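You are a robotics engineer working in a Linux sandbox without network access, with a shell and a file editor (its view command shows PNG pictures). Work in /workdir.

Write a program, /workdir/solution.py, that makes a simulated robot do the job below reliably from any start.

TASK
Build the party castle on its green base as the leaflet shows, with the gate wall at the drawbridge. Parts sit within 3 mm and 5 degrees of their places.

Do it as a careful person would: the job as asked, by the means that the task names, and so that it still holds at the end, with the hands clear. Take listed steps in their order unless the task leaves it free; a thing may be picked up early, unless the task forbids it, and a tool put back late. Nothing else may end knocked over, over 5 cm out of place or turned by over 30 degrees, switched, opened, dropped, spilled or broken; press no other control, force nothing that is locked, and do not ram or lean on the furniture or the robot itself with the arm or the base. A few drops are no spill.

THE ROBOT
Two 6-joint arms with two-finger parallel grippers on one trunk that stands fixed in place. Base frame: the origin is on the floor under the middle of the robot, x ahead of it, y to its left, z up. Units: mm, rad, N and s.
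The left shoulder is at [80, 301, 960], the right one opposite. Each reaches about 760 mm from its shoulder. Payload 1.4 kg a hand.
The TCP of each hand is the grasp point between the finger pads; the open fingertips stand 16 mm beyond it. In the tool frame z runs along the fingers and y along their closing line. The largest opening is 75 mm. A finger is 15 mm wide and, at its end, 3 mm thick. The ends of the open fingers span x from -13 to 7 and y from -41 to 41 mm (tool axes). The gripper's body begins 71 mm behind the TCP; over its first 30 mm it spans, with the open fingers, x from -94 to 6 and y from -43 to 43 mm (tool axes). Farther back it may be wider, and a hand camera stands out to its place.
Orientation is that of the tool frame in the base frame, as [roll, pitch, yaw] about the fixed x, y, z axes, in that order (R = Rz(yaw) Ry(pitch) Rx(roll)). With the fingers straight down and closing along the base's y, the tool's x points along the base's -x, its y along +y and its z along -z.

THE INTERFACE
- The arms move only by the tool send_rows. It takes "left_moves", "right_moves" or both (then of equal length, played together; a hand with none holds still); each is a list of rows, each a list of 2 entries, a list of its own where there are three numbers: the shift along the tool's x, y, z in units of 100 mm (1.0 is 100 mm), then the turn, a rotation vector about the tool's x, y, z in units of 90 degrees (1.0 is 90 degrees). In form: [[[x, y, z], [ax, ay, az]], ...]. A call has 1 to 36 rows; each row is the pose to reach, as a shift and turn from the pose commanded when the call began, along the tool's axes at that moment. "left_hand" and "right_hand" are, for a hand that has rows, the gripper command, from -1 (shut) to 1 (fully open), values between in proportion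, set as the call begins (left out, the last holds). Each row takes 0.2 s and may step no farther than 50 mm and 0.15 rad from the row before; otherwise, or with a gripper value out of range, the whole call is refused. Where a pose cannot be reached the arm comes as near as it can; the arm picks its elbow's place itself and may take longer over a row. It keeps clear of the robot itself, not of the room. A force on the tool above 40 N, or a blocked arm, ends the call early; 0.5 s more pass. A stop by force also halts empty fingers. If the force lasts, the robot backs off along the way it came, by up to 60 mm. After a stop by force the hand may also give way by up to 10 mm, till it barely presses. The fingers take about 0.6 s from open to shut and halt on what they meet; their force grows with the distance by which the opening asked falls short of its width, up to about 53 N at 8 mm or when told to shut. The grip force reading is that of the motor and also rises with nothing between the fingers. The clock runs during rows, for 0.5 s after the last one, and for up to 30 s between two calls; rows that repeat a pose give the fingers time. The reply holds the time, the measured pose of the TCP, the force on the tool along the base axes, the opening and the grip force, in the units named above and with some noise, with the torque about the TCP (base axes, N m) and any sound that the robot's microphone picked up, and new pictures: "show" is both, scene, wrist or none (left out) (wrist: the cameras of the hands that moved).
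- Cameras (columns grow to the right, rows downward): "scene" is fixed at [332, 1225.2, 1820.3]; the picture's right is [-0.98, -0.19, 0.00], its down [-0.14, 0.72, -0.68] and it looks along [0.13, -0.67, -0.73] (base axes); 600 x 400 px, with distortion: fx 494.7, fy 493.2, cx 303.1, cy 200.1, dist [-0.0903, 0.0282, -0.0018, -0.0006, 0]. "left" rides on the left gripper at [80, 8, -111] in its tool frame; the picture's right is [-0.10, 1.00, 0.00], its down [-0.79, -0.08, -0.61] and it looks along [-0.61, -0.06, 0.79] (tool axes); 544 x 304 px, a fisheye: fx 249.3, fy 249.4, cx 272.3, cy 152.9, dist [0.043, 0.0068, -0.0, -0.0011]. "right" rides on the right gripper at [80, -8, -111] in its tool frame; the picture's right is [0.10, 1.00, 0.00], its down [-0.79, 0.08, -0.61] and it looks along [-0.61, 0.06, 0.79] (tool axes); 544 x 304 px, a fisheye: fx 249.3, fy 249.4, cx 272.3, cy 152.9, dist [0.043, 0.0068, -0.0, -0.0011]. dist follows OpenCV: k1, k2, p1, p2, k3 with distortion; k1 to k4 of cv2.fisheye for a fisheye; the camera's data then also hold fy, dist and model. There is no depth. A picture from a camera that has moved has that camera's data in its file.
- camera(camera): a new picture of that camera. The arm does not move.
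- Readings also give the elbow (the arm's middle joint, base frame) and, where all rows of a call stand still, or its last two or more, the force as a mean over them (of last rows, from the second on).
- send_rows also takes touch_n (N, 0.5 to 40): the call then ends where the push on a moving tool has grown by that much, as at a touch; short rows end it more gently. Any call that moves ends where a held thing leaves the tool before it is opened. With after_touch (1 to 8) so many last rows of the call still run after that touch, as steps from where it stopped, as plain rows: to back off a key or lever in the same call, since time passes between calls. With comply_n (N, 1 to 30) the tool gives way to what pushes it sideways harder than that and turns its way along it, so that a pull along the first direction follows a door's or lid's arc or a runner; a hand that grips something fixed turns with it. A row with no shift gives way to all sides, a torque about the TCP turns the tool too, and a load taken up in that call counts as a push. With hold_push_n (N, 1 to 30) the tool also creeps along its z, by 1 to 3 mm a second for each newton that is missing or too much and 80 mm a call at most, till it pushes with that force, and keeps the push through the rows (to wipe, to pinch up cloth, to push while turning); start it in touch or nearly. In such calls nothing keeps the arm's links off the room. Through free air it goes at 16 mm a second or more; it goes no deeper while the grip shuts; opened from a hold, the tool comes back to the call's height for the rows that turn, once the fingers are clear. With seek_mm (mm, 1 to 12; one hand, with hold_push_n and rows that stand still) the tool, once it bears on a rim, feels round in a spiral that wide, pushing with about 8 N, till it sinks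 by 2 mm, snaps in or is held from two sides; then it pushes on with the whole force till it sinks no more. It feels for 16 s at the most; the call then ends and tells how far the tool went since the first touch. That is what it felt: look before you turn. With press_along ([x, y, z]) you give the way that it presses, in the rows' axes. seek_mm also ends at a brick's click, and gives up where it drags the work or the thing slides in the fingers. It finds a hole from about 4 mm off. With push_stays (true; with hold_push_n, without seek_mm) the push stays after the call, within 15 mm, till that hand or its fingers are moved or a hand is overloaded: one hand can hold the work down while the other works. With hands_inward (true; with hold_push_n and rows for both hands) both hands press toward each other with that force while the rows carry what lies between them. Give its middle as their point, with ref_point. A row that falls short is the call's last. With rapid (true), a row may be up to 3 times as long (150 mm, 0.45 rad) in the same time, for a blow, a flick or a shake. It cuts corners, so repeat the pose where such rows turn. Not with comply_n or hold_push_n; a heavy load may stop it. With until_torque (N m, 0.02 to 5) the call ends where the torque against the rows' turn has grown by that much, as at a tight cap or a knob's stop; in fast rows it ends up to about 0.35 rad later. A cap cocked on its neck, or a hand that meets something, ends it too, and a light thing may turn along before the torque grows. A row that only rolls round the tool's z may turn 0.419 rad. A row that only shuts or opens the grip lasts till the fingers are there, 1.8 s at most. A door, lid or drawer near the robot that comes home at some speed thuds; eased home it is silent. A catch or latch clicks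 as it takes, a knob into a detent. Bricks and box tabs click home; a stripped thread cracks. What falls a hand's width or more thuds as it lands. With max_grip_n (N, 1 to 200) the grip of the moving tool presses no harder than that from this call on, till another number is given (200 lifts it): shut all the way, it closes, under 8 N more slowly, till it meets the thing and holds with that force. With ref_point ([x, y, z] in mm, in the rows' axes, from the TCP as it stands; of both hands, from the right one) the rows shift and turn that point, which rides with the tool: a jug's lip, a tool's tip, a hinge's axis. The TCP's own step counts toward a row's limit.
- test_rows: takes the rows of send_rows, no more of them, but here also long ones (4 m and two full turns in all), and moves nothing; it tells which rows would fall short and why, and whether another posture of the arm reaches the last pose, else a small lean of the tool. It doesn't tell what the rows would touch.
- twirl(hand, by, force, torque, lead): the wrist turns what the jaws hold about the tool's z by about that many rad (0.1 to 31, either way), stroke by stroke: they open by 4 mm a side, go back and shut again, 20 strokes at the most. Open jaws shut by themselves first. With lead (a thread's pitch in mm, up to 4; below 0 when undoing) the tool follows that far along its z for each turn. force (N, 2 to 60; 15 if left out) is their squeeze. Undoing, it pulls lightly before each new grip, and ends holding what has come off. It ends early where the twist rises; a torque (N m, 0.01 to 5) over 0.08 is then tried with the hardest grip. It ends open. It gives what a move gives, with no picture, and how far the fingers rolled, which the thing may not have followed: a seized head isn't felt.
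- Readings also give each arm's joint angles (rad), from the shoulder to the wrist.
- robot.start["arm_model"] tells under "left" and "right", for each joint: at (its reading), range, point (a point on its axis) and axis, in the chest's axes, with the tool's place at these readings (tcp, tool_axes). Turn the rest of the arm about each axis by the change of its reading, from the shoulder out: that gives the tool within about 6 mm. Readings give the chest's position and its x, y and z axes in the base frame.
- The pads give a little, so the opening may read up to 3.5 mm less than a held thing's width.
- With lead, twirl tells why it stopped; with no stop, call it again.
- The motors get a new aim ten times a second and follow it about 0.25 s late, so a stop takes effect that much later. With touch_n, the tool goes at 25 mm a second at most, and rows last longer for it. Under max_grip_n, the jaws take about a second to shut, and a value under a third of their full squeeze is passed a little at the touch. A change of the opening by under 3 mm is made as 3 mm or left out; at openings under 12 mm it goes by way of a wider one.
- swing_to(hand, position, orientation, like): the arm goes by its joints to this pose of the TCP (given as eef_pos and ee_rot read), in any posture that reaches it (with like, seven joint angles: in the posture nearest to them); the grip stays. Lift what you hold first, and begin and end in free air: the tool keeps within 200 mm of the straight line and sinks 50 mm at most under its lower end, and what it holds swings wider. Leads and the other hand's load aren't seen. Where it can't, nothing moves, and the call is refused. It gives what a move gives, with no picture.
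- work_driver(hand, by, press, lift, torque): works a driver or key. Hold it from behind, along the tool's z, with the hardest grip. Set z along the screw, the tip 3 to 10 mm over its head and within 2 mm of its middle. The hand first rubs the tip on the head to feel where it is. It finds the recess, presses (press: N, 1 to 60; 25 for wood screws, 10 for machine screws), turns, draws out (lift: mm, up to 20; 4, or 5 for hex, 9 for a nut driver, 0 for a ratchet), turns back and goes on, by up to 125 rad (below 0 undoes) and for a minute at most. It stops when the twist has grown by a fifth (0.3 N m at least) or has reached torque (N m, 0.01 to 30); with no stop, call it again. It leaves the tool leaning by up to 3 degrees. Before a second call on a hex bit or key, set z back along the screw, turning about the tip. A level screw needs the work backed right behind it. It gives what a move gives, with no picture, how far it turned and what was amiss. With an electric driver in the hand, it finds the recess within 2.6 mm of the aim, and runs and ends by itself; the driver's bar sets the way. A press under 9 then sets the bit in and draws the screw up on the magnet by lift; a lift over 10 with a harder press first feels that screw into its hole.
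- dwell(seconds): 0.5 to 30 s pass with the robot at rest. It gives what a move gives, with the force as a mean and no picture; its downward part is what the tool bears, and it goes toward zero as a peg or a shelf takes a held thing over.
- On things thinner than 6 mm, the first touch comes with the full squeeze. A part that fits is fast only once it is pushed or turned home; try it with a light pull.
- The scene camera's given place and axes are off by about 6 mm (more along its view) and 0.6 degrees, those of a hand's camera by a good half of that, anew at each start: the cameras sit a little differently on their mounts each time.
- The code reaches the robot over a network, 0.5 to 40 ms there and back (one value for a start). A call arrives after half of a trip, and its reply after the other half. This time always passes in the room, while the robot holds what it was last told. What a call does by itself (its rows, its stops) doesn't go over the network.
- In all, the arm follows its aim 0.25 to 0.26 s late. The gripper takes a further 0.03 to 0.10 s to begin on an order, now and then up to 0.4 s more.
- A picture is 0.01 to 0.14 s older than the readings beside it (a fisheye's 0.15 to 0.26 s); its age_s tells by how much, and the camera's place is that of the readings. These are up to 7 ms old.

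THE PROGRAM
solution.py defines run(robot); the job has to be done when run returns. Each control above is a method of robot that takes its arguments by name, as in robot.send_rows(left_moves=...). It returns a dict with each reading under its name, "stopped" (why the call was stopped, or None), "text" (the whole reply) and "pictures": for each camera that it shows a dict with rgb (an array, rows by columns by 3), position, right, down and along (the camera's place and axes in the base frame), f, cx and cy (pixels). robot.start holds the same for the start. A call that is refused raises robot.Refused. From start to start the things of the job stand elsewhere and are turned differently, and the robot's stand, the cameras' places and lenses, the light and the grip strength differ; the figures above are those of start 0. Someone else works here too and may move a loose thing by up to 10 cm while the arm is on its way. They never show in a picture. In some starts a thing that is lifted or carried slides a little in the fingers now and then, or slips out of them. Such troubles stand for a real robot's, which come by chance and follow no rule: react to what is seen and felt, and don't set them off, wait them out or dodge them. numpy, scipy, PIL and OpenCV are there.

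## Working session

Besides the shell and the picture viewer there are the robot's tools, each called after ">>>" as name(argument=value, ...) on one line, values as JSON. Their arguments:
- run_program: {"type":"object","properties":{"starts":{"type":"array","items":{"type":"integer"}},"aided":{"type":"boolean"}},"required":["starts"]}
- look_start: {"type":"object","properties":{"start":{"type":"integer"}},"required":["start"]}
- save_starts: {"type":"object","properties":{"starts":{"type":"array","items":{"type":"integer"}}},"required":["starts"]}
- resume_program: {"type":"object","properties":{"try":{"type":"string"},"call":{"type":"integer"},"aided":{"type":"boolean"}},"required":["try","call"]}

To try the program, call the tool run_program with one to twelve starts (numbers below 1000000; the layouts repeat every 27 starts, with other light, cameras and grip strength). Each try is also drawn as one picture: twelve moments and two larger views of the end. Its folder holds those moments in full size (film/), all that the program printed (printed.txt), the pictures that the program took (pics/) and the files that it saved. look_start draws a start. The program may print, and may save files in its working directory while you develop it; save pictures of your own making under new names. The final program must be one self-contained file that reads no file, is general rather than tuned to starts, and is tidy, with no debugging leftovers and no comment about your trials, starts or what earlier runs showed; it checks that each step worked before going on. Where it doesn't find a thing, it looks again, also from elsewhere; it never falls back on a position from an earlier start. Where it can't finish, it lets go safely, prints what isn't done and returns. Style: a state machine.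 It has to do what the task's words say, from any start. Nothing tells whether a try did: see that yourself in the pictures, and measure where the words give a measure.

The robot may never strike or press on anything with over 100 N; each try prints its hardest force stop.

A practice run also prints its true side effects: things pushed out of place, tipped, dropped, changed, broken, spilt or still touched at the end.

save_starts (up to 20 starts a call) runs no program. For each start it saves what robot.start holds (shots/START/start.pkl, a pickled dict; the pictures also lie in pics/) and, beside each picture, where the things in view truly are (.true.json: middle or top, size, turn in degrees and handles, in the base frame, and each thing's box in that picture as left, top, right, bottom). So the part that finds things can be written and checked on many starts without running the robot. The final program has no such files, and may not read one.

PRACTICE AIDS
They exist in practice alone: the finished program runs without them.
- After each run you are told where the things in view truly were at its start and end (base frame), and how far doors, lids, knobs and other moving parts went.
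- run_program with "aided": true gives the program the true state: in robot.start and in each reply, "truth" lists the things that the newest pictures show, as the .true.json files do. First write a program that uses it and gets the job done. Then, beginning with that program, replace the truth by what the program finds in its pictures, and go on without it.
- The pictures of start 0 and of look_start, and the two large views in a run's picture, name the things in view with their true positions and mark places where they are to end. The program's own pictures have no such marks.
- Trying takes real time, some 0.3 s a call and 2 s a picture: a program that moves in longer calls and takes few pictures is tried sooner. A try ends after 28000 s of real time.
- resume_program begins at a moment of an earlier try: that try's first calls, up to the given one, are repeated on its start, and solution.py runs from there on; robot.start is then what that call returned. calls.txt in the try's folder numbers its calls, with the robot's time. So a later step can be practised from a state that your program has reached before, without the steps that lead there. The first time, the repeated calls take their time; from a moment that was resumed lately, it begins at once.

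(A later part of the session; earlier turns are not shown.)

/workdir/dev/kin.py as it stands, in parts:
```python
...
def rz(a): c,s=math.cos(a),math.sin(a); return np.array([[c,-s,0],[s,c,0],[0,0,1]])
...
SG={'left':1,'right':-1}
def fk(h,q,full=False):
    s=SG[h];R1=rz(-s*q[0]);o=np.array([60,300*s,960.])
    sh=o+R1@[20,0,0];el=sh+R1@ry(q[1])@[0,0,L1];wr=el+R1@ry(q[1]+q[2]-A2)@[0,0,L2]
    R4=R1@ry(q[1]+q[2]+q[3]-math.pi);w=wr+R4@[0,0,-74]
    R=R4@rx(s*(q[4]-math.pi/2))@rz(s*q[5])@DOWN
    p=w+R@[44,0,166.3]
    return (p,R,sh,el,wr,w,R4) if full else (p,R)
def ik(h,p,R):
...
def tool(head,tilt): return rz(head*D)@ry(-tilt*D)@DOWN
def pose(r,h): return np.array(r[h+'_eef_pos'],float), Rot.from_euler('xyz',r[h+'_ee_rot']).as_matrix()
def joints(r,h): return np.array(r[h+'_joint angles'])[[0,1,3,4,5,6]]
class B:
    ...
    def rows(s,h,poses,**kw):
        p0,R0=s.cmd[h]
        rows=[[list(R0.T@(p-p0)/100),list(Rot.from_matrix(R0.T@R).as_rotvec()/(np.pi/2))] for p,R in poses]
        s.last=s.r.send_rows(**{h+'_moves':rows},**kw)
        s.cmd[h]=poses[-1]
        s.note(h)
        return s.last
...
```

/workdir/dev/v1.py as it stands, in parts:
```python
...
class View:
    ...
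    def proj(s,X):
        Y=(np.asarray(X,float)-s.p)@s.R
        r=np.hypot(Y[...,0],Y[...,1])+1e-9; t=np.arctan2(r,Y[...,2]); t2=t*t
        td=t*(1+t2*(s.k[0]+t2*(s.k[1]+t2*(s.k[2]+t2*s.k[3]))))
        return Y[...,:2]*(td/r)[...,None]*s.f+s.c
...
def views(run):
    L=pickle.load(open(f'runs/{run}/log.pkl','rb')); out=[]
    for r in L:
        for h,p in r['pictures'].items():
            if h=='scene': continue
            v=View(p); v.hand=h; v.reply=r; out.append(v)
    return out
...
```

View /workdir/viz/a.png

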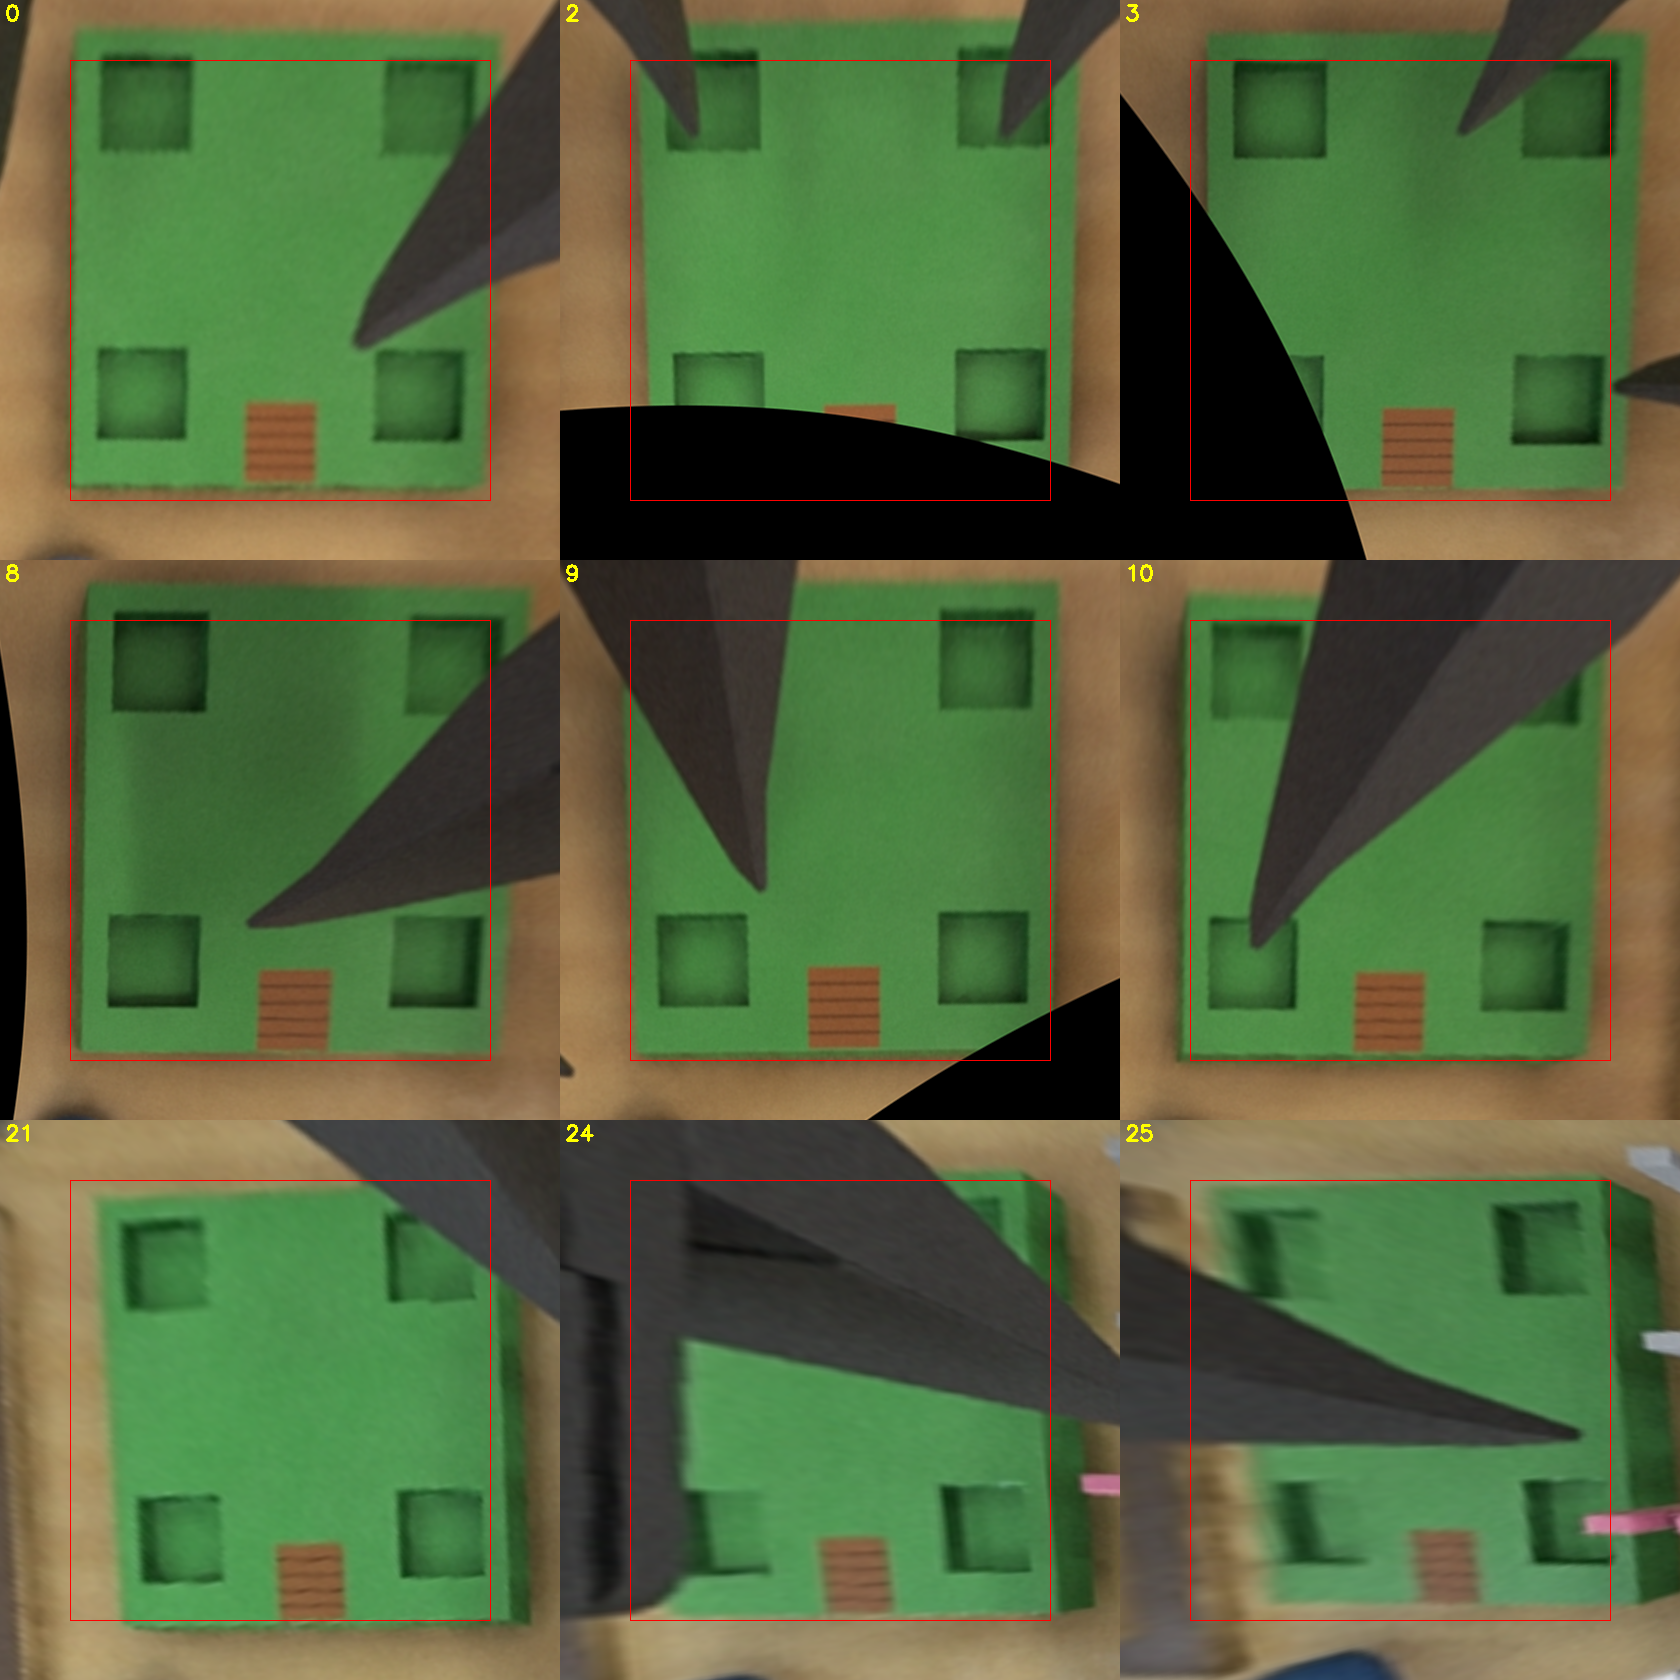

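```bash
cd /workdir; cat > dev/v2.py <<'E'
from v1 import *
def rv(w): return Rot.from_rotvec(w).as_matrix()
def seg(a,b,step=3,trim=2):
    a=np.array(a,float);b=np.array(b,float);L=np.linalg.norm(b-a);n=max(2,int((L-2*trim)/step)+1)
    t=np.linspace(trim,L-trim,n)/L
    return a+(b-a)*t[:,None],np.tile((b-a)/L,(n,1))
def base_edges(g,campos):
    # g: sx, sy0, sy1, half, bridge half, by0, by1 ; base frame, top z=0
    sx,y0,y1,hs,bw,b0,b1=g; out=[]
    def loop(x0,x1,ya,yb,kind,z=0):
        c=[(x0,ya,z),(x1,ya,z),(x1,yb,z),(x0,yb,z)]
        for i in range(4): out.append((c[i],c[(i+1)%4],kind))
    for x in (-sx,sx):
        for y in (y0,y1): loop(x-hs,x+hs,y-hs,y+hs,1)
    loop(-bw,bw,b0,b1,2); out.pop(-4)
    c=[(-105,-110),(105,-110),(105,110),(-105,110)]
    for i in range(4):
        a,b=np.array(c[i]),np.array(c[(i+1)%4]);m=(a+b)/2
        if (campos[:2]-m)@m>0: out.append(((*a,0),(*b,0),3))
        else: out.append(((*a,0),(*b,0),0))
    return out
def samples(g,campos,N=None):
    P=[];T=[];K=[]
    for a,b,k in base_edges(g,campos):
        a=np.array(a,float);b=np.array(b,float);n=50 if k in(0,3) else 12
        t=np.linspace(.04,.96,n) if n==50 else np.linspace(.1,.9,n)
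        P.append(a+(b-a)*t[:,None]);T.append(np.tile((b-a)/np.linalg.norm(b-a),(n,1)));K+= [k]*n
    return np.vstack(P),np.vstack(T),np.array(K)
def look(img,uv):
    uv=uv.astype(np.float32); return cv2.remap(img,uv[...,0],uv[...,1],cv2.INTER_CUBIC,borderMode=cv2.BORDER_REPLICATE)
def green(c): 
    c=c+4; return (c[...,1]-np.maximum(c[...,0],c[...,2]))/c[...,1]
def measure(v,X,T,K,rng):
    uv=v.proj(X); t=v.proj(X+T*.1)-uv; t/=np.linalg.norm(t,axis=1)[:,None]; n=np.stack([t[:,1],-t[:,0]],1)
    inward=v.proj(X+np.cross([0,0,1],T)*.1)-uv; n*=np.sign((inward*n).sum(1))[:,None]
    s=np.arange(-rng-3,rng+3.01,.25)
    C=sum(look(v.img,uv[:,None]+s[None,:,None]*n[:,None]+t[:,None]*k) for k in (-1,0,1))/3
    dC=C[:,4:]-C[:,:-4]; s=s[2:-2]; G=green(C); Lm=C[...,1]
    a=slice(0,-24);b=slice(24,None);c=slice(10,-10)
    go,gi=G[:,a],G[:,b]; mag=np.linalg.norm(dC,axis=2)[:,c]; s=s[c]; dl=dC[:,c,1]
    red=(C[...,0]-C[...,1])/(C[...,0]+4)
    K=K[:,None]
    ok=np.where(K==0,(gi>.2)&(go<.05)&(C[:,a].max(2)>75),np.where(K==1,(gi>.12)&(go>.2)&(dl<0),np.where(K==2,(go>.2)&(red[:,b]>.2),(gi>.2)&(go>.1)&(dl>0))))
    peak=np.zeros_like(ok);peak[:,1:-1]=(mag[:,1:-1]>=mag[:,2:])&(mag[:,1:-1]>mag[:,:-2])
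    sc=np.minimum(mag,15)*ok*peak*np.exp(-.5*(s/(rng*.7))**2)*(mag>4)
    i=sc.argmax(1);r=np.arange(len(i));good=(sc[r,i]>0)&(uv>3).all(1)&(uv<[541,301]).all(1)
    i=np.clip(i,1,len(s)-2);m0,m1,m2=mag[r,i-1],mag[r,i],mag[r,i+1]
    d=s[i]+.25*.5*(m0-m2)/np.minimum(m0-2*m1+m2,-1e-6)
    return uv+n*d[:,None],n,good
G0=np.array([70,-65,75,23,18,-109,-69.])
def fit_base(v,Rb,pb,g=G0,ranges=(25,15,8,4,2,2)):
    v.img=cv2.GaussianBlur(v.rgb.astype(np.float32),(0,0),.6)
    for rng in ranges:
        cp=Rb.T@(v.p-pb); P,T,K=samples(g,cp); X=P@Rb.T+pb
        e,n,good=measure(v,X,T@Rb.T,K,rng)
        p0,R0=v.p.copy(),v.R.copy()
        def f(x):
            v.p=p0+x[:3];v.R=rv(x[3:]/200)@R0
            return np.r_[((v.proj(X[good])-e[good])*n[good]).sum(1),(v.p-v.p0)/15*rng/4,Rot.from_matrix(v.R@v.R0.T).as_rotvec()/.07*rng/4]
        r=least_squares(f,np.zeros(6),loss='cauchy',f_scale=max(.3,rng/5)); res=f(r.x)[:-6]
    v.meas=(cp,e,n,good);v.res=res;v.K=K[good]
    return res
def draw(v,X,sc=2,col=(255,0,0),im=None):
    if im is None: im=cv2.resize(v.rgb,None,fx=sc,fy=sc,interpolation=cv2.INTER_CUBIC)
    for u in (v.proj(X)+.5)*sc-.5:
        if 0<=u[0]<im.shape[1]-1 and 0<=u[1]<im.shape[0]-1: im[int(round(u[1])),int(round(u[0]))]=col
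    return im
if __name__=='__main__':
    V=views('005_start0');Rb=rz(-90*D);pb=np.array([500,100,748.]);use=[]
    for i in [0,1,2,3,4,5,6,7,8,9,10,11,12,13,19,20,21,22,23,24,25,26,27,28,31]:
        v=V[i];res=fit_base(v,Rb,pb)
        print(i,v.hand,len(res),'%.2f'%np.median(abs(res)),'dp',v.p-v.p0,'dR',np.degrees(Rot.from_matrix(v.R@v.R0.T).as_rotvec()),'tool',np.degrees(Rot.from_matrix(v.R@v.R0.T).as_rotvec())@pose(v.reply,v.hand)[1],joints(v.reply,v.hand))
        if len(res)>180 and np.median(abs(res))<.25: use.append(v)
    st=[(v.p.copy(),v.R.copy()) for v in use]
    def f(x):
        out=[]
        for k,v in enumerate(use):
            y=x[7+6*k:13+6*k];v.p=st[k][0]+y[:3];v.R=rv(y[3:]/200)@st[k][1]
            cp,e,n,good=v.meas;P,T,K=samples(x[:7],cp)
            out.append(((v.proj(P[good]@Rb.T+pb)-e[good])*n[good]).sum(1))
        return np.concatenate(out)
    r=least_squares(f,np.r_[G0,np.zeros(6*len(use))],loss='cauchy',f_scale=.3,max_nfev=15);print(len(use),r.x[:7],np.median(abs(r.fun)))
E
python3 dev/v2.py
```

```text
0 left 296 0.14 dp [6.96 5.51 5.68] dR [-0.79  2.82  0.15] tool [ 1.67  2.4  -0.15] [ 0.29  0.49  1.29  1.36  1.57 -0.04]
1 left 288 0.19 dp [5.6  8.84 2.92] dR [-0.07  2.98 -0.5 ] tool [1.19 2.76 0.25] [0.44 0.82 0.83 1.3  1.58 0.08]
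2 left 281 0.21 dp [6.64 9.9  3.38] dR [ 0.12  3.49 -0.64] tool [0.05 3.49 0.67] [0.44 0.76 1.19 0.98 1.67 0.42]
3 left 310 0.20 dp [7.16 9.88 0.73] dR [-0.15  3.21 -0.26] tool [ 2.83  1.52 -0.23] [ 0.46  0.77  1.2   1.01  1.49 -0.56]
4 left 305 0.20 dp [5.5  6.91 5.87] dR [-0.34  3.31 -1.08] tool [0.59 3.32 0.95] [0.32 0.78 1.37 0.81 1.61 0.3 ]
5 left 282 0.22 dp [7.06 8.99 2.51] dR [-0.69  3.    0.09] tool [ 2.58  1.69 -0.1 ] [ 0.36  0.96  1.11  1.05  1.58 -0.41]
6 left 243 0.21 dp [ 5.57 10.03  0.2 ] dR [ 0.33  3.25 -1.05] tool [1.23 3.16 0.53] [0.39 0.8  1.4  0.46 1.58 0.03]
7 left 217 0.19 dp [ 3.96  7.85 -2.69] dR [ 0.73  3.15 -1.26] tool [1.14 3.21 0.63] [0.39 0.71 1.68 0.01 1.59 0.03]
8 left 332 0.23 dp [ 8.18  8.33 -3.64] dR [-0.79  3.35  0.08] tool [ 3.36 -0.73 -0.08] [ 0.49  0.54  1.65  0.97  1.56 -1.06]
9 left 303 0.19 dp [6.86 4.26 5.49] dR [-0.4   3.26 -0.7 ] tool [-1.99  2.61  0.71] [0.29 0.54 1.65 0.98 1.56 1.06]
10 left 262 0.18 dp [7.01 3.84 5.19] dR [-1.46  2.71 -0.23] tool [1.43 2.72 0.28] [0.13 0.53 1.61 1.04 1.57 0.14]
11 left 289 0.17 dp [4.96 3.27 4.29] dR [-1.99  2.71 -0.28] tool [1.98 2.73 0.02] [-0.06  0.4   1.89  0.71  1.57 -0.05]
12 left 297 0.18 dp [ 4.81  1.03 -1.58] dR [-1.62  2.64 -1.4 ] tool [2.11 2.66 0.27] [-0.07  0.1   2.47 -0.01  1.54 -0.05]
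13 left 133 0.16 dp [4.66 4.77 6.42] dR [-1.43  3.23 -0.81] tool [-0.64  3.41  1.04] [0.02 0.31 1.97 0.58 1.78 0.69]
19 left 314 0.15 dp [4.8  1.24 3.29] dR [-3.39  1.13  0.2 ] tool [ 2.77  2.27 -0.14] [-0.52  0.7   1.08  1.38  1.58 -0.15]
20 left 258 0.18 dp [6.03 1.17 4.21] dR [-3.05  1.68  0.03] tool [3.03 1.72 0.01] [-0.34  0.12  1.78  1.25  1.58 -0.33]
21 right 337 0.14 dp [ 5.37 -6.73  9.22] dR [ 1.67  2.13 -0.74] tool [-1.7   2.1   0.75] [0.26 0.48 1.38 1.28 1.57 0.24]
22 right 332 0.13 dp [ 4.26 -8.49  7.85] dR [ 1.25  2.81 -0.47] tool [-1.19  2.8   0.65] [0.39 0.48 1.71 0.81 1.62 0.37]
23 right 192 0.14 dp [ 3.6  -8.73  5.57] dR [ 1.04  2.7  -0.75] tool [-2.45  1.24  1.19] [ 0.39  0.51  1.64  0.82  1.52 -0.37]
24 right 201 0.19 dp [10.45 -9.93  6.09] dR [ 0.41  3.69 -0.45] tool [-3.57 -0.33  1.07] [ 0.41  0.51  1.64  0.91  1.42 -1.14]
25 right 347 0.16 dp [ 5.79 -8.81  1.3 ] dR [ 1.37  3.24 -0.32] tool [-2.43 -1.89  1.73] [ 0.26  0.54  1.61  0.94  1.06 -1.47]
26 right 250 0.11 dp [  7.25 -10.27   4.47] dR [ 1.36  3.27 -0.33] tool [-3.4   0.42  0.96] [ 0.38  0.54  1.43  1.02  1.45 -0.67]
27 right 295 0.16 dp [  7.21 -16.64   2.19] dR [-0.4   3.11  0.67] tool [-2.03  2.46  0.39] [ 0.73  0.92  0.98  0.72  1.53 -0.06]
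28 right 359 0.14 dp [ 5.2  -6.47  9.32] dR [ 2.07  2.09 -0.86] tool [-2.1   2.07  0.84] [0.13 0.5  1.54 1.11 1.57 0.12]
31 right 371 0.13 dp [ 4.08 -6.61  9.58] dR [ 2.01  1.91 -0.85] tool [-2.    1.9   0.87] [0.13 0.43 1.4  1.29 1.58 0.12]
24 [  70.07  -65.13   74.9    22.55   17.89 -108.32  -68.89] 0.11397287827730271
```

```bash
cd /workdir; cat > dev/v3.py <<'E'
from v2 import *
import sys
V=views('005_start0');Rb=rz(-90*D);pb=np.array([500,100,748.]);use=[]
G=np.array([70,-65,75,22.6,18,-108.5,-69])
for i in [0,1,2,3,4,5,6,7,8,9,10,11,12,13,19,20,21,22,23,24,25,26,27,28,31]:
    v=V[i];res=fit_base(v,Rb,pb,G);v.i=i
    if len(res)>180: use.append(v)
def torque(h,q):
    p,R,sh,el,wr,w,R4=fk(h,q,True);s=SG[h]
    ay=R4[:,1];ax=R4[:,0]*s;az=-R[:,2]*s
    ms=[(1.2,(sh+el)/2),(0.8,(el+wr)/2),(.45,(wr+w)/2),(.4,w+R[:,2]*20),(.7,w+R[:,2]*80)]
    J=[(sh,ay,0),(el,ay,1),(wr,ay,2),(w,ax,3),(w,az,4)]
    return np.r_[0,[sum(np.cross(c-o,[0,0,-9.81*m])@a for m,c in ms[k:])/1000 for o,a,k in J]]
for h in ('left','right'):
  U=[v for v in use if v.hand==h]
  for v in U:
    pm,Rm=pose(v.reply,h); v.q=joints(v.reply,h); qi=ik(h,pm,Rm); v.q=qi
    v.tq=torque(h,v.q); v.dq=v.q-ik(h,*v.reply['cmd'][h]); v.pt,v.Rt=v.p.copy(),v.R.copy(); v.tp,v.tR=fk(h,v.q)
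  for name,act in [('off',[0]),('off+cam',[0,1]),('+sag',[0,1,2]),('+sag+lash',[0,1,2,3]),('+all',[0,1,2,3,4])]:
    def f(x,pr=True):
        x=x.reshape(5,6)*np.isin(np.arange(5),act)[:,None];out=[];E=[]
        for v in U:
            p,R=fk(h,v.q+(x[0]+x[2]*v.tq+x[3]*np.tanh(v.dq/.004)+x[4]*np.tanh(v.tq/.1))/1000)
            cp=v.tR.T@(v.p0-v.tp)+x[1,:3];cR=rv(x[1,3:]/1000)@v.tR.T@v.R0
            v.p=p+R@cp;v.R=R@cR
            c,e,n,good=v.meas;P,T,K=samples(G,c)
            out.append(((v.proj(P[good]@Rb.T+pb)-e[good])*n[good]).sum(1)[::3])
            E.append(np.r_[v.p-v.pt,np.degrees(Rot.from_matrix(v.R@v.Rt.T).as_rotvec())])
        f.E=np.array(E)
        return np.concatenate(out+[(x/np.array([[40]*6,[3,3,3,6,6,6],[10]*6,[5]*6,[10]*6])).ravel()*.5])
    r=least_squares(f,np.zeros(30),loss='soft_l1',f_scale=.5,max_nfev=20);f(r.x)
    print(h,name,np.median(abs(r.fun)),'rms',f.E.std(0));print(r.x.reshape(5,6)[act])
  print(f.E)
  print(np.array([v.tq for v in U])[:4])
E
python3 dev/v3.py
```

```text
left off 1.4623546075091456 rms [2.58 2.32 2.06 0.47 0.26 0.25]
[[-32.86  31.83 -43.16  52.95 -45.21 -31.26]]
left off+cam 1.1641629876030564 rms [2.26 3.07 2.39 0.48 0.27 0.26]
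[[-29.52  38.67 -34.78  37.7  -37.92 -33.99]
 [ -0.85   0.63  -6.68   5.96   5.17  -4.64]]
left +sag 0.9788677379575055 rms [3.34 3.7  3.03 0.29 0.7  0.26]
[[-27.49 117.15 -70.02  56.19 -37.44 -33.63]
 [  2.52  -0.54 -14.28   1.94  -5.75  -6.8 ]
 [  0.    -4.08  -0.44 -17.15  12.79   0.  ]]
left +sag+lash 0.6485059599237475 rms [2.12 3.2  2.12 0.38 0.37 0.15]
[[-24.68  72.42 -73.62  70.89 -31.62 -32.42]
 [ -0.92   0.4   -2.27  10.42  -4.71  -3.77]
 [  0.    -2.27   1.35   3.96 107.21   0.  ]
 [  7.35   0.54   0.57   4.28  -3.94   2.37]]
left +all 0.6030295886395978 rms [2.13 3.36 2.09 0.38 0.38 0.15]
[[-24.34  73.83 -69.85  69.4  -31.6  -32.32]
 [ -1.01   0.66  -3.28  10.55  -4.84  -3.45]
 [ -0.    -2.39   1.     0.13  -1.39   0.  ]
 [  7.38   0.85   0.38   3.58  -3.88   2.39]
 [ -0.     2.23  -2.29   1.96  12.12   0.  ]]
[[ 2.35  3.22  0.53 -0.86  0.66  0.16]
 [ 0.6   4.31 -0.26 -0.67  0.07  0.08]
 [ 0.08  2.88  1.16 -0.8   0.22  0.16]
 [ 1.25  0.77 -0.8  -0.55  0.26  0.25]
 [-0.41  1.87 -1.12 -0.62  0.21 -0.19]
 [ 0.03  2.56 -2.73 -1.1   0.5   0.17]
 [-0.22  3.94  0.17 -0.3   0.    0.31]
 [-0.56  0.51  0.19 -0.07 -0.02  0.03]
 [ 3.09 -2.64  1.58  0.48  0.85  0.18]
 [-0.5   2.25  0.03 -0.53 -0.13  0.03]
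 [ 2.03  3.65  0.72 -0.43  0.39 -0.13]
 [ 0.75  6.02  1.76 -0.66  0.62  0.  ]
 [-0.61  5.9   5.51 -0.05  0.99 -0.12]
 [-6.75 11.31 -0.18 -0.38 -0.15  0.09]
 [ 0.04  9.51  5.21 -0.79  1.03  0.34]]
[[ 0.    8.43  4.83  0.   -0.    0.  ]
 [ 0.   10.66  5.06  0.3  -0.    0.  ]
 [ 0.   10.38  5.1   0.32 -0.06 -0.  ]
 [ 0.   10.32  5.02  0.26  0.05  0.  ]]
right off 0.721332468499091 rms [2.76 1.7  2.14 0.24 0.49 0.23]
[[-38.44  24.22 -23.8   33.88 -57.1  -14.92]]
right off+cam 0.43932637519350315 rms [1.48 2.36 1.79 0.16 0.22 0.16]
[[-28.52  41.53 -19.68  23.98 -37.94 -17.75]
 [ -1.4   -4.56 -12.49 -12.55  -8.64   0.61]]
right +sag 0.32753221016810746 rms [1.66 2.12 2.31 0.24 0.27 0.17]
[[-26.87  46.08  28.81  65.23 -25.57 -23.84]
 [  2.74  -3.64  -5.77 -18.84  -9.31   4.69]
 [  0.     1.   -21.8   35.46 -51.02   0.  ]]
right +sag+lash 0.20647906634531704 rms [1.96 1.93 1.94 0.24 0.18 0.25]
[[-30.91  29.32  24.82  53.5  -28.07 -19.16]
 [ -0.68  -1.07  -6.42 -15.33  -1.95   0.33]
 [ -0.     1.15 -15.77  17.47 -41.89  -0.  ]
 [  1.93  -1.75  -0.07   6.24  -0.31   4.21]]
right +all 0.20261039712659823 rms [1.77 1.84 1.75 0.21 0.18 0.25]
[[-30.34  27.4   11.41  60.   -30.24 -19.08]
 [ -0.37  -1.37  -5.34 -12.55  -5.76   0.05]
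 [ -0.     1.39 -14.46  15.49 -35.49   0.  ]
 [  2.55  -0.61   0.24   4.73   0.32   3.48]
 [  0.     1.39   0.65   3.69   4.61   0.  ]]
[[ 1.77 -2.88  0.67  0.22  0.18  0.3 ]
 [ 1.91 -1.24  3.16 -0.17  0.43  0.2 ]
 [ 2.54 -0.59  1.19  0.15  0.53  0.05]
 [-3.29  0.58 -3.15  0.36 -0.01 -0.37]
 [-0.93 -0.5  -1.91  0.3   0.03 -0.2 ]
 [ 1.37 -0.32  0.35 -0.08  0.03  0.11]
 [-0.24  1.5   1.11 -0.3   0.11 -0.17]
 [ 1.51 -3.7   1.07  0.08  0.01  0.4 ]
 [ 2.01 -4.23  1.08  0.16  0.19  0.28]]
[[ 0.    8.34  4.83  0.01 -0.    0.  ]
 [ 0.    8.23  4.7   0.22 -0.03 -0.  ]
 [ 0.    8.53  4.83  0.27  0.03  0.  ]
 [ 0.    8.41  4.69  0.13  0.09 -0.  ]]
```

```bash
cd /workdir; cat dev/kin.py - > solution.py <<'E'
def run(robot):
    b=B(robot)
    h='left'
    p,R=np.array([470,100,860.]),tool(-25,10)
    b.go(h,[400,200,960],tool(-20,0))
    b.go(h,p,R,hold=3,show='wrist')
    q0=ik(h,p,R)
    for j,amp in enumerate([30,50,40,40,40,40]):
        for k in [1,2,3,4,3,2,1,0,-1,-2,-3,-4,-3,-2,-1,0]:
            q=q0.copy();q[j]+=amp*k/4000
            b.rows(h,[fk(h,q)]*3,show='wrist'); b.last['j']=j
    pickle.dump(b.log,open('log.pkl','wb'))
E
```

```text
(no output)
```

>>> run_program(starts=[0,27])

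```text
start 0: the program ran to its end; ended at 113 s after 98 calls; force stops 0; side effects: none; picture: runs/006_start0/film.png
truly, at the start (base frame, mm): castle base middle [500.0, 100.0, 739.0], turned -90.0 degrees; castle tower middle [474.0, 573.0, 785.0], turned 91.0 degrees; castle wall middle [511.0, -155.0, 770.0], turned -90.0 degrees; tower roof middle [436.0, 648.0, 757.0], turned 170.0 degrees; castle flag middle [387.0, 313.0, 769.0], turned -90.0 degrees; castle tower middle [490.0, 486.0, 794.0], turned 140.0 degrees; castle wall middle [387.0, -155.0, 770.0], turned -90.0 degrees; tower roof middle [402.0, -300.0, 766.0], turned -147.0 degrees; castle flag middle [449.0, 313.0, 769.0], turned -90.0 degrees; castle tower middle [513.0, 633.0, 752.0], turned 13.0 degrees; castle wall middle [573.0, -155.0, 770.0], turned -90.0 degrees; tower roof middle [680.0, -348.0, 757.0], turned -140.0 degrees; castle flag middle [511.0, 313.0, 769.0], turned -90.0 degrees; castle tower middle [604.0, 404.0, 794.0], turned -18.0 degrees; gate wall middle [449.0, -155.0, 778.0], turned -90.0 degrees; tower roof middle [327.0, 205.0, 757.0], turned -148.0 degrees
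truly, at the end (base frame, mm): castle base middle [500.0, 100.0, 739.0], turned -90.0 degrees; castle tower middle [474.0, 573.0, 785.0], turned 91.0 degrees; castle wall middle [511.0, -155.0, 770.0], turned -90.0 degrees; tower roof middle [436.0, 648.0, 757.0], turned 170.0 degrees; castle flag middle [387.0, 313.0, 769.0], turned -90.0 degrees; castle tower middle [490.0, 486.0, 794.0], turned 140.0 degrees; castle wall middle [387.0, -155.0, 770.0], turned -90.0 degrees; tower roof middle [402.0, -300.0, 766.0], turned -147.0 degrees; castle flag middle [449.0, 313.0, 769.0], turned -90.0 degrees; castle tower middle [513.0, 633.0, 752.0], turned 13.0 degrees; tower roof middle [680.0, -348.0, 757.0], turned -140.0 degrees; castle flag middle [511.0, 313.0, 769.0], turned -90.0 degrees; castle tower middle [604.0, 404.0, 794.0], turned -18.0 degrees; gate wall middle [449.0, -155.0, 778.0], turned -90.0 degrees; tower roof middle [327.0, 205.0, 757.0], turned -148.0 degrees; castle flag middle [573.0, 313.0, 769.0], turned -90.0 degrees
. 100. 860.] err [-1.2 -1.4  4.6] [-0.85 -0.14 -0.32] F [-1.6, 2.2, 0.3] dq [ -0.5 -15.3   8.4  -1.7 -13.1  -3.7] w 74.9 None t 95.1
l [469.82  99.6  860.  ] err [-0.72 -0.5   4.5 ] [-0.55 -0.28 -0.55] F [-2.7, 0.1, 0.3] dq [ -0.5 -15.    8.2  -1.8  -8.2  -8.8] w 74.9 None t 96.2
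l [469.64  99.2  860.  ] err [-0.64 -0.1   4.5 ] [-0.56 -0.28 -0.73] F [-4.4, 2.6, 0.4] dq [ -1.3 -15.5   9.2  -2.3  -9.1 -12.7] w 74.9 None t 97.4
l [469.46  98.8  860.  ] err [-0.56 -0.2   4.7 ] [-0.47 -0.33 -0.9 ] F [2.9, -1.4, 0.5] dq [ -0.4 -15.1   7.7  -1.3  -7.7 -15. ] w 74.9 None t 98.5
l [469.29  98.39 860.01] err [-0.59  0.01  4.39] [-0.49 -0.2  -0.57] F [-2.6, 1.6, -0.5] dq [ -1.4 -13.4   5.9   0.6  -8.  -10.2] w 74.9 None t 99.7
l [469.46  98.8  860.  ] err [-0.66 -0.8   4.4 ] [-0.62 -0.26 -0.13] F [3.0, -1.3, 0.6] dq [ -0.6 -14.4   7.7  -2.2  -8.1  -1.4] w 74.9 None t 100.8
l [469.64  99.2  860.  ] err [-1.04 -1.1   4.2 ] [-0.57 -0.16  0.34] F [-3.3, 1.7, 0.1] dq [  0.1 -13.    5.9   0.2  -6.5   7.4] w 74.9 None t 101.9
l [469.82  99.6  860.  ] err [-1.12 -1.4   4.2 ] [-0.71 -0.09  0.5 ] F [-3.8, 1.6, -0.9] dq [ -0.3 -12.7   5.4   0.4  -8.8  10. ] w 74.9 None t 103.1
l [470. 100. 860.] err [-1.2 -1.7  4.2] [-0.72 -0.14  0.79] F [-2.2, 1.5, -0.4] dq [  0.2 -13.5   6.8  -1.   -7.6  15.7] w 74.9 None t 104.2
l [470.19 100.4  860.  ] err [-1.09 -1.5   4.3 ] [-0.71 -0.14  0.4 ] F [-3.6, 1.0, -0.2] dq [ -0.  -13.3   6.   -0.4  -8.7   8.7] w 74.9 None t 105.4
l [470.38 100.79 860.  ] err [-1.18 -1.69  4.2 ] [-0.73 -0.19  0.59] F [-3.5, 1.5, -0.1] dq [  0.4 -14.2   8.1  -2.4  -7.9  12.3] w 74.9 None t 106.5
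l [470.58 101.19 860.  ] err [-1.28 -1.79  4.3 ] [-0.72 -0.06  0.82] F [-3.0, 2.5, 0.1] dq [  0.3 -12.2   4.1   1.6  -8.   16.2] w 74.9 None t 107.6
l [470.78 101.58 860.01] err [-1.38 -1.38  4.29] [-0.66 -0.22  0.45] F [-3.5, 1.3, 1.3] dq [  0.5 -15.6  10.1  -2.9  -7.    9.8] w 74.9 None t 108.8
l [470.58 101.19 860.  ] err [-0.88 -0.59  4.3 ] [-0.67 -0.21 -0.02] F [2.0, -0.1, 0.1] dq [ -1.3 -15.2   9.3  -2.6  -9.   -0.1] w 74.9 None t 109.9
l [470.38 100.79 860.  ] err [-0.88 -0.49  4.3 ] [-0.48 -0.31 -0.51] F [3.4, -1.1, 1.5] dq [  0.2 -15.4   9.7  -2.8  -6.6  -7.7] w 74.9 None t 111.1
l [470.19 100.4  860.  ] err [-0.89 -0.5   4.3 ] [-0.48 -0.3  -0.69] F [1.6, -0.9, 0.9] dq [  0.2 -15.4   9.8  -2.8  -7.3 -10.7] w 74.9 None t 112.2
l [470. 100. 860.] err [-0.6 -0.3  4.5] [-0.44 -0.2  -0.64] F [2.6, -1.3, 1.3] dq [ -0.5 -12.6   4.    2.1  -7.4 -10.6] w 74.9 None t 113.3

start 27: the program ran to its end; ended at 115 s after 98 calls; force stops 0; side effects: none; picture: runs/006_start27/film.png
truly, at the start (base frame, mm): castle base middle [500.0, 100.0, 739.0], turned -90.0 degrees; castle tower middle [474.0, 573.0, 785.0], turned 91.0 degrees; castle wall middle [511.0, -155.0, 770.0], turned -90.0 degrees; tower roof middle [436.0, 648.0, 757.0], turned 170.0 degrees; castle flag middle [387.0, 313.0, 769.0], turned -90.0 degrees; castle tower middle [490.0, 486.0, 794.0], turned 140.0 degrees; castle wall middle [387.0, -155.0, 770.0], turned -90.0 degrees; tower roof middle [402.0, -300.0, 766.0], turned -147.0 degrees; castle flag middle [449.0, 313.0, 769.0], turned -90.0 degrees; castle tower middle [513.0, 633.0, 752.0], turned 13.0 degrees; castle wall middle [573.0, -155.0, 770.0], turned -90.0 degrees; tower roof middle [680.0, -348.0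, 757.0], turned -140.0 degrees; castle flag middle [511.0, 313.0, 769.0], turned -90.0 degrees; castle tower middle [604.0, 404.0, 794.0], turned -18.0 degrees; gate wall middle [449.0, -155.0, 778.0], turned -90.0 degrees; tower roof middle [327.0, 205.0, 757.0], turned -148.0 degrees
truly, at the end (base frame, mm): castle base middle [500.0, 100.0, 739.0], turned -90.0 degrees; castle tower middle [474.0, 573.0, 785.0], turned 91.0 degrees; castle wall middle [511.0, -155.0, 770.0], turned -90.0 degrees; tower roof middle [436.0, 648.0, 757.0], turned 170.0 degrees; castle flag middle [387.0, 313.0, 769.0], turned -90.0 degrees; castle tower middle [490.0, 486.0, 794.0], turned 140.0 degrees; castle wall middle [387.0, -155.0, 770.0], turned -90.0 degrees; tower roof middle [402.0, -300.0, 766.0], turned -147.0 degrees; castle flag middle [449.0, 313.0, 769.0], turned -90.0 degrees; castle tower middle [513.0, 633.0, 752.0], turned 13.0 degrees; castle wall middle [573.0, -155.0, 770.0], turned -90.0 degrees; tower roof middle [680.0, -348.0, 757.0], turned -140.0 degrees; castle flag middle [511.0, 313.0, 769.0], turned -90.0 degrees; castle tower middle [604.0, 404.0, 794.0], turned -18.0 degrees; gate wall middle [449.0, -155.0, 778.0], turned -90.0 degrees; tower roof middle [327.0, 205.0, 757.0], turned -148.0 degrees
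470. 100. 860.] err [ 0.3 -1.8  6.2] [-0.97 -0.4  -0.32] F [0.2, 0.4, 1.0] dq [ -1.1 -15.    1.5  -0.1 -13.2  -4.3] w 74.9 None t 96.3
l [469.82  99.6  860.  ] err [ 0.38 -1.3   6.1 ] [-0.88 -0.45 -0.59] F [-1.9, 0.4, -0.2] dq [ -1.4 -15.6   3.   -1.  -12.3  -9.7] w 74.9 None t 97.5
l [469.64  99.2  860.  ] err [ 0.46 -1.1   6.  ] [-0.86 -0.52 -0.88] F [-4.8, 2.4, -0.7] dq [ -1.4 -16.8   5.4  -3.4 -12.3 -14.8] w 74.9 None t 98.6
l [469.46  98.8  860.  ] err [ 0.34 -1.    6.  ] [-0.92 -0.38 -0.68] F [-4.9, 1.8, 0.2] dq [ -2.3 -15.5   3.2  -0.7 -13.9 -11.9] w 74.9 None t 99.8
l [469.29  98.39 860.01] err [ 0.41 -0.99  5.99] [-0.83 -0.43 -0.85] F [-4.0, 1.2, -0.5] dq [ -1.6 -15.3   2.8  -0.6 -12.5 -14.4] w 74.9 None t 100.9
l [469.46  98.8  860.  ] err [ 0.54 -0.9   6.  ] [-0.74 -0.53 -0.36] F [1.3, 0.3, 1.3] dq [ -1.4 -16.    4.   -1.9  -8.8  -6.1] w 74.9 None t 102.1
l [469.64  99.2  860.  ] err [ 0.36 -1.2   5.9 ] [-0.81 -0.43  0.26] F [-1.6, 0.1, 0.6] dq [ -1.6 -15.    2.6  -0.6  -8.7   4.7] w 74.9 None t 103.2
l [469.82  99.6  860.  ] err [ 0.18 -1.7   5.9 ] [-0.85 -0.4   0.72] F [0.6, -0.1, 0.7] dq [ -1.  -14.7   2.1  -0.3  -8.   13.3] w 74.9 None t 104.4
l [470. 100. 860.] err [ 0.2 -1.3  6. ] [-0.84 -0.4   0.68] F [-1.1, 1.2, 0.5] dq [ -1.7 -15.3   2.8  -0.2  -8.1  11.8] w 74.9 None t 105.5
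l [470.19 100.4  860.  ] err [ 0.01 -1.6   6.  ] [-0.83 -0.4   0.8 ] F [0.9, -0.5, 0.2] dq [ -1.  -15.4   3.   -0.2  -7.5  14.6] w 74.9 None t 106.7
l [470.38 100.79 860.  ] err [-0.08 -1.79  5.9 ] [-0.83 -0.4   0.64] F [0.8, 0.2, 2.4] dq [ -0.4 -15.2   3.   -0.3  -7.8  12.4] w 74.9 None t 107.9
l [470.58 101.19 860.  ] err [-0.38 -2.09  5.7 ] [-0.82 -0.4   0.83] F [-0.2, 0.1, 0.6] dq [  0.4 -15.6   4.5  -1.4  -7.   16.3] w 74.9 None t 109.0
l [470.78 101.58 860.01] err [-0.28 -1.78  5.59] [-0.76 -0.42  0.45] F [-0.3, 0.1, 0.7] dq [  0.3 -15.7   5.   -1.8  -7.1   9.5] w 74.9 None t 110.2
l [470.58 101.19 860.  ] err [-0.48 -0.89  5.5 ] [-0.72 -0.31 -0.02] F [-4.5, 2.0, -0.9] dq [ -1.1 -16.    6.   -0.4  -9.    0.1] w 74.9 None t 111.3
l [470.38 100.79 860.  ] err [-0.18 -0.19  5.4 ] [-0.63 -0.36 -0.47] F [3.3, -2.2, 1.3] dq [ -1.8 -16.1   6.6  -0.9  -8.8  -8.6] w 74.9 None t 112.5
l [470.19 100.4  860.  ] err [-0.29 -0.5   5.5 ] [-0.64 -0.36 -0.71] F [0.8, -0.6, 1.3] dq [ -1.1 -16.1   6.   -0.4  -9.5 -12. ] w 74.9 None t 113.6
l [470. 100. 860.] err [-0.1 -0.1  5.4] [-0.52 -0.35 -0.87] F [-0.5, 0.5, 0.9] dq [ -1.2 -14.9   4.4   1.   -8.3 -15.3] w 74.9 None t 114.8
```

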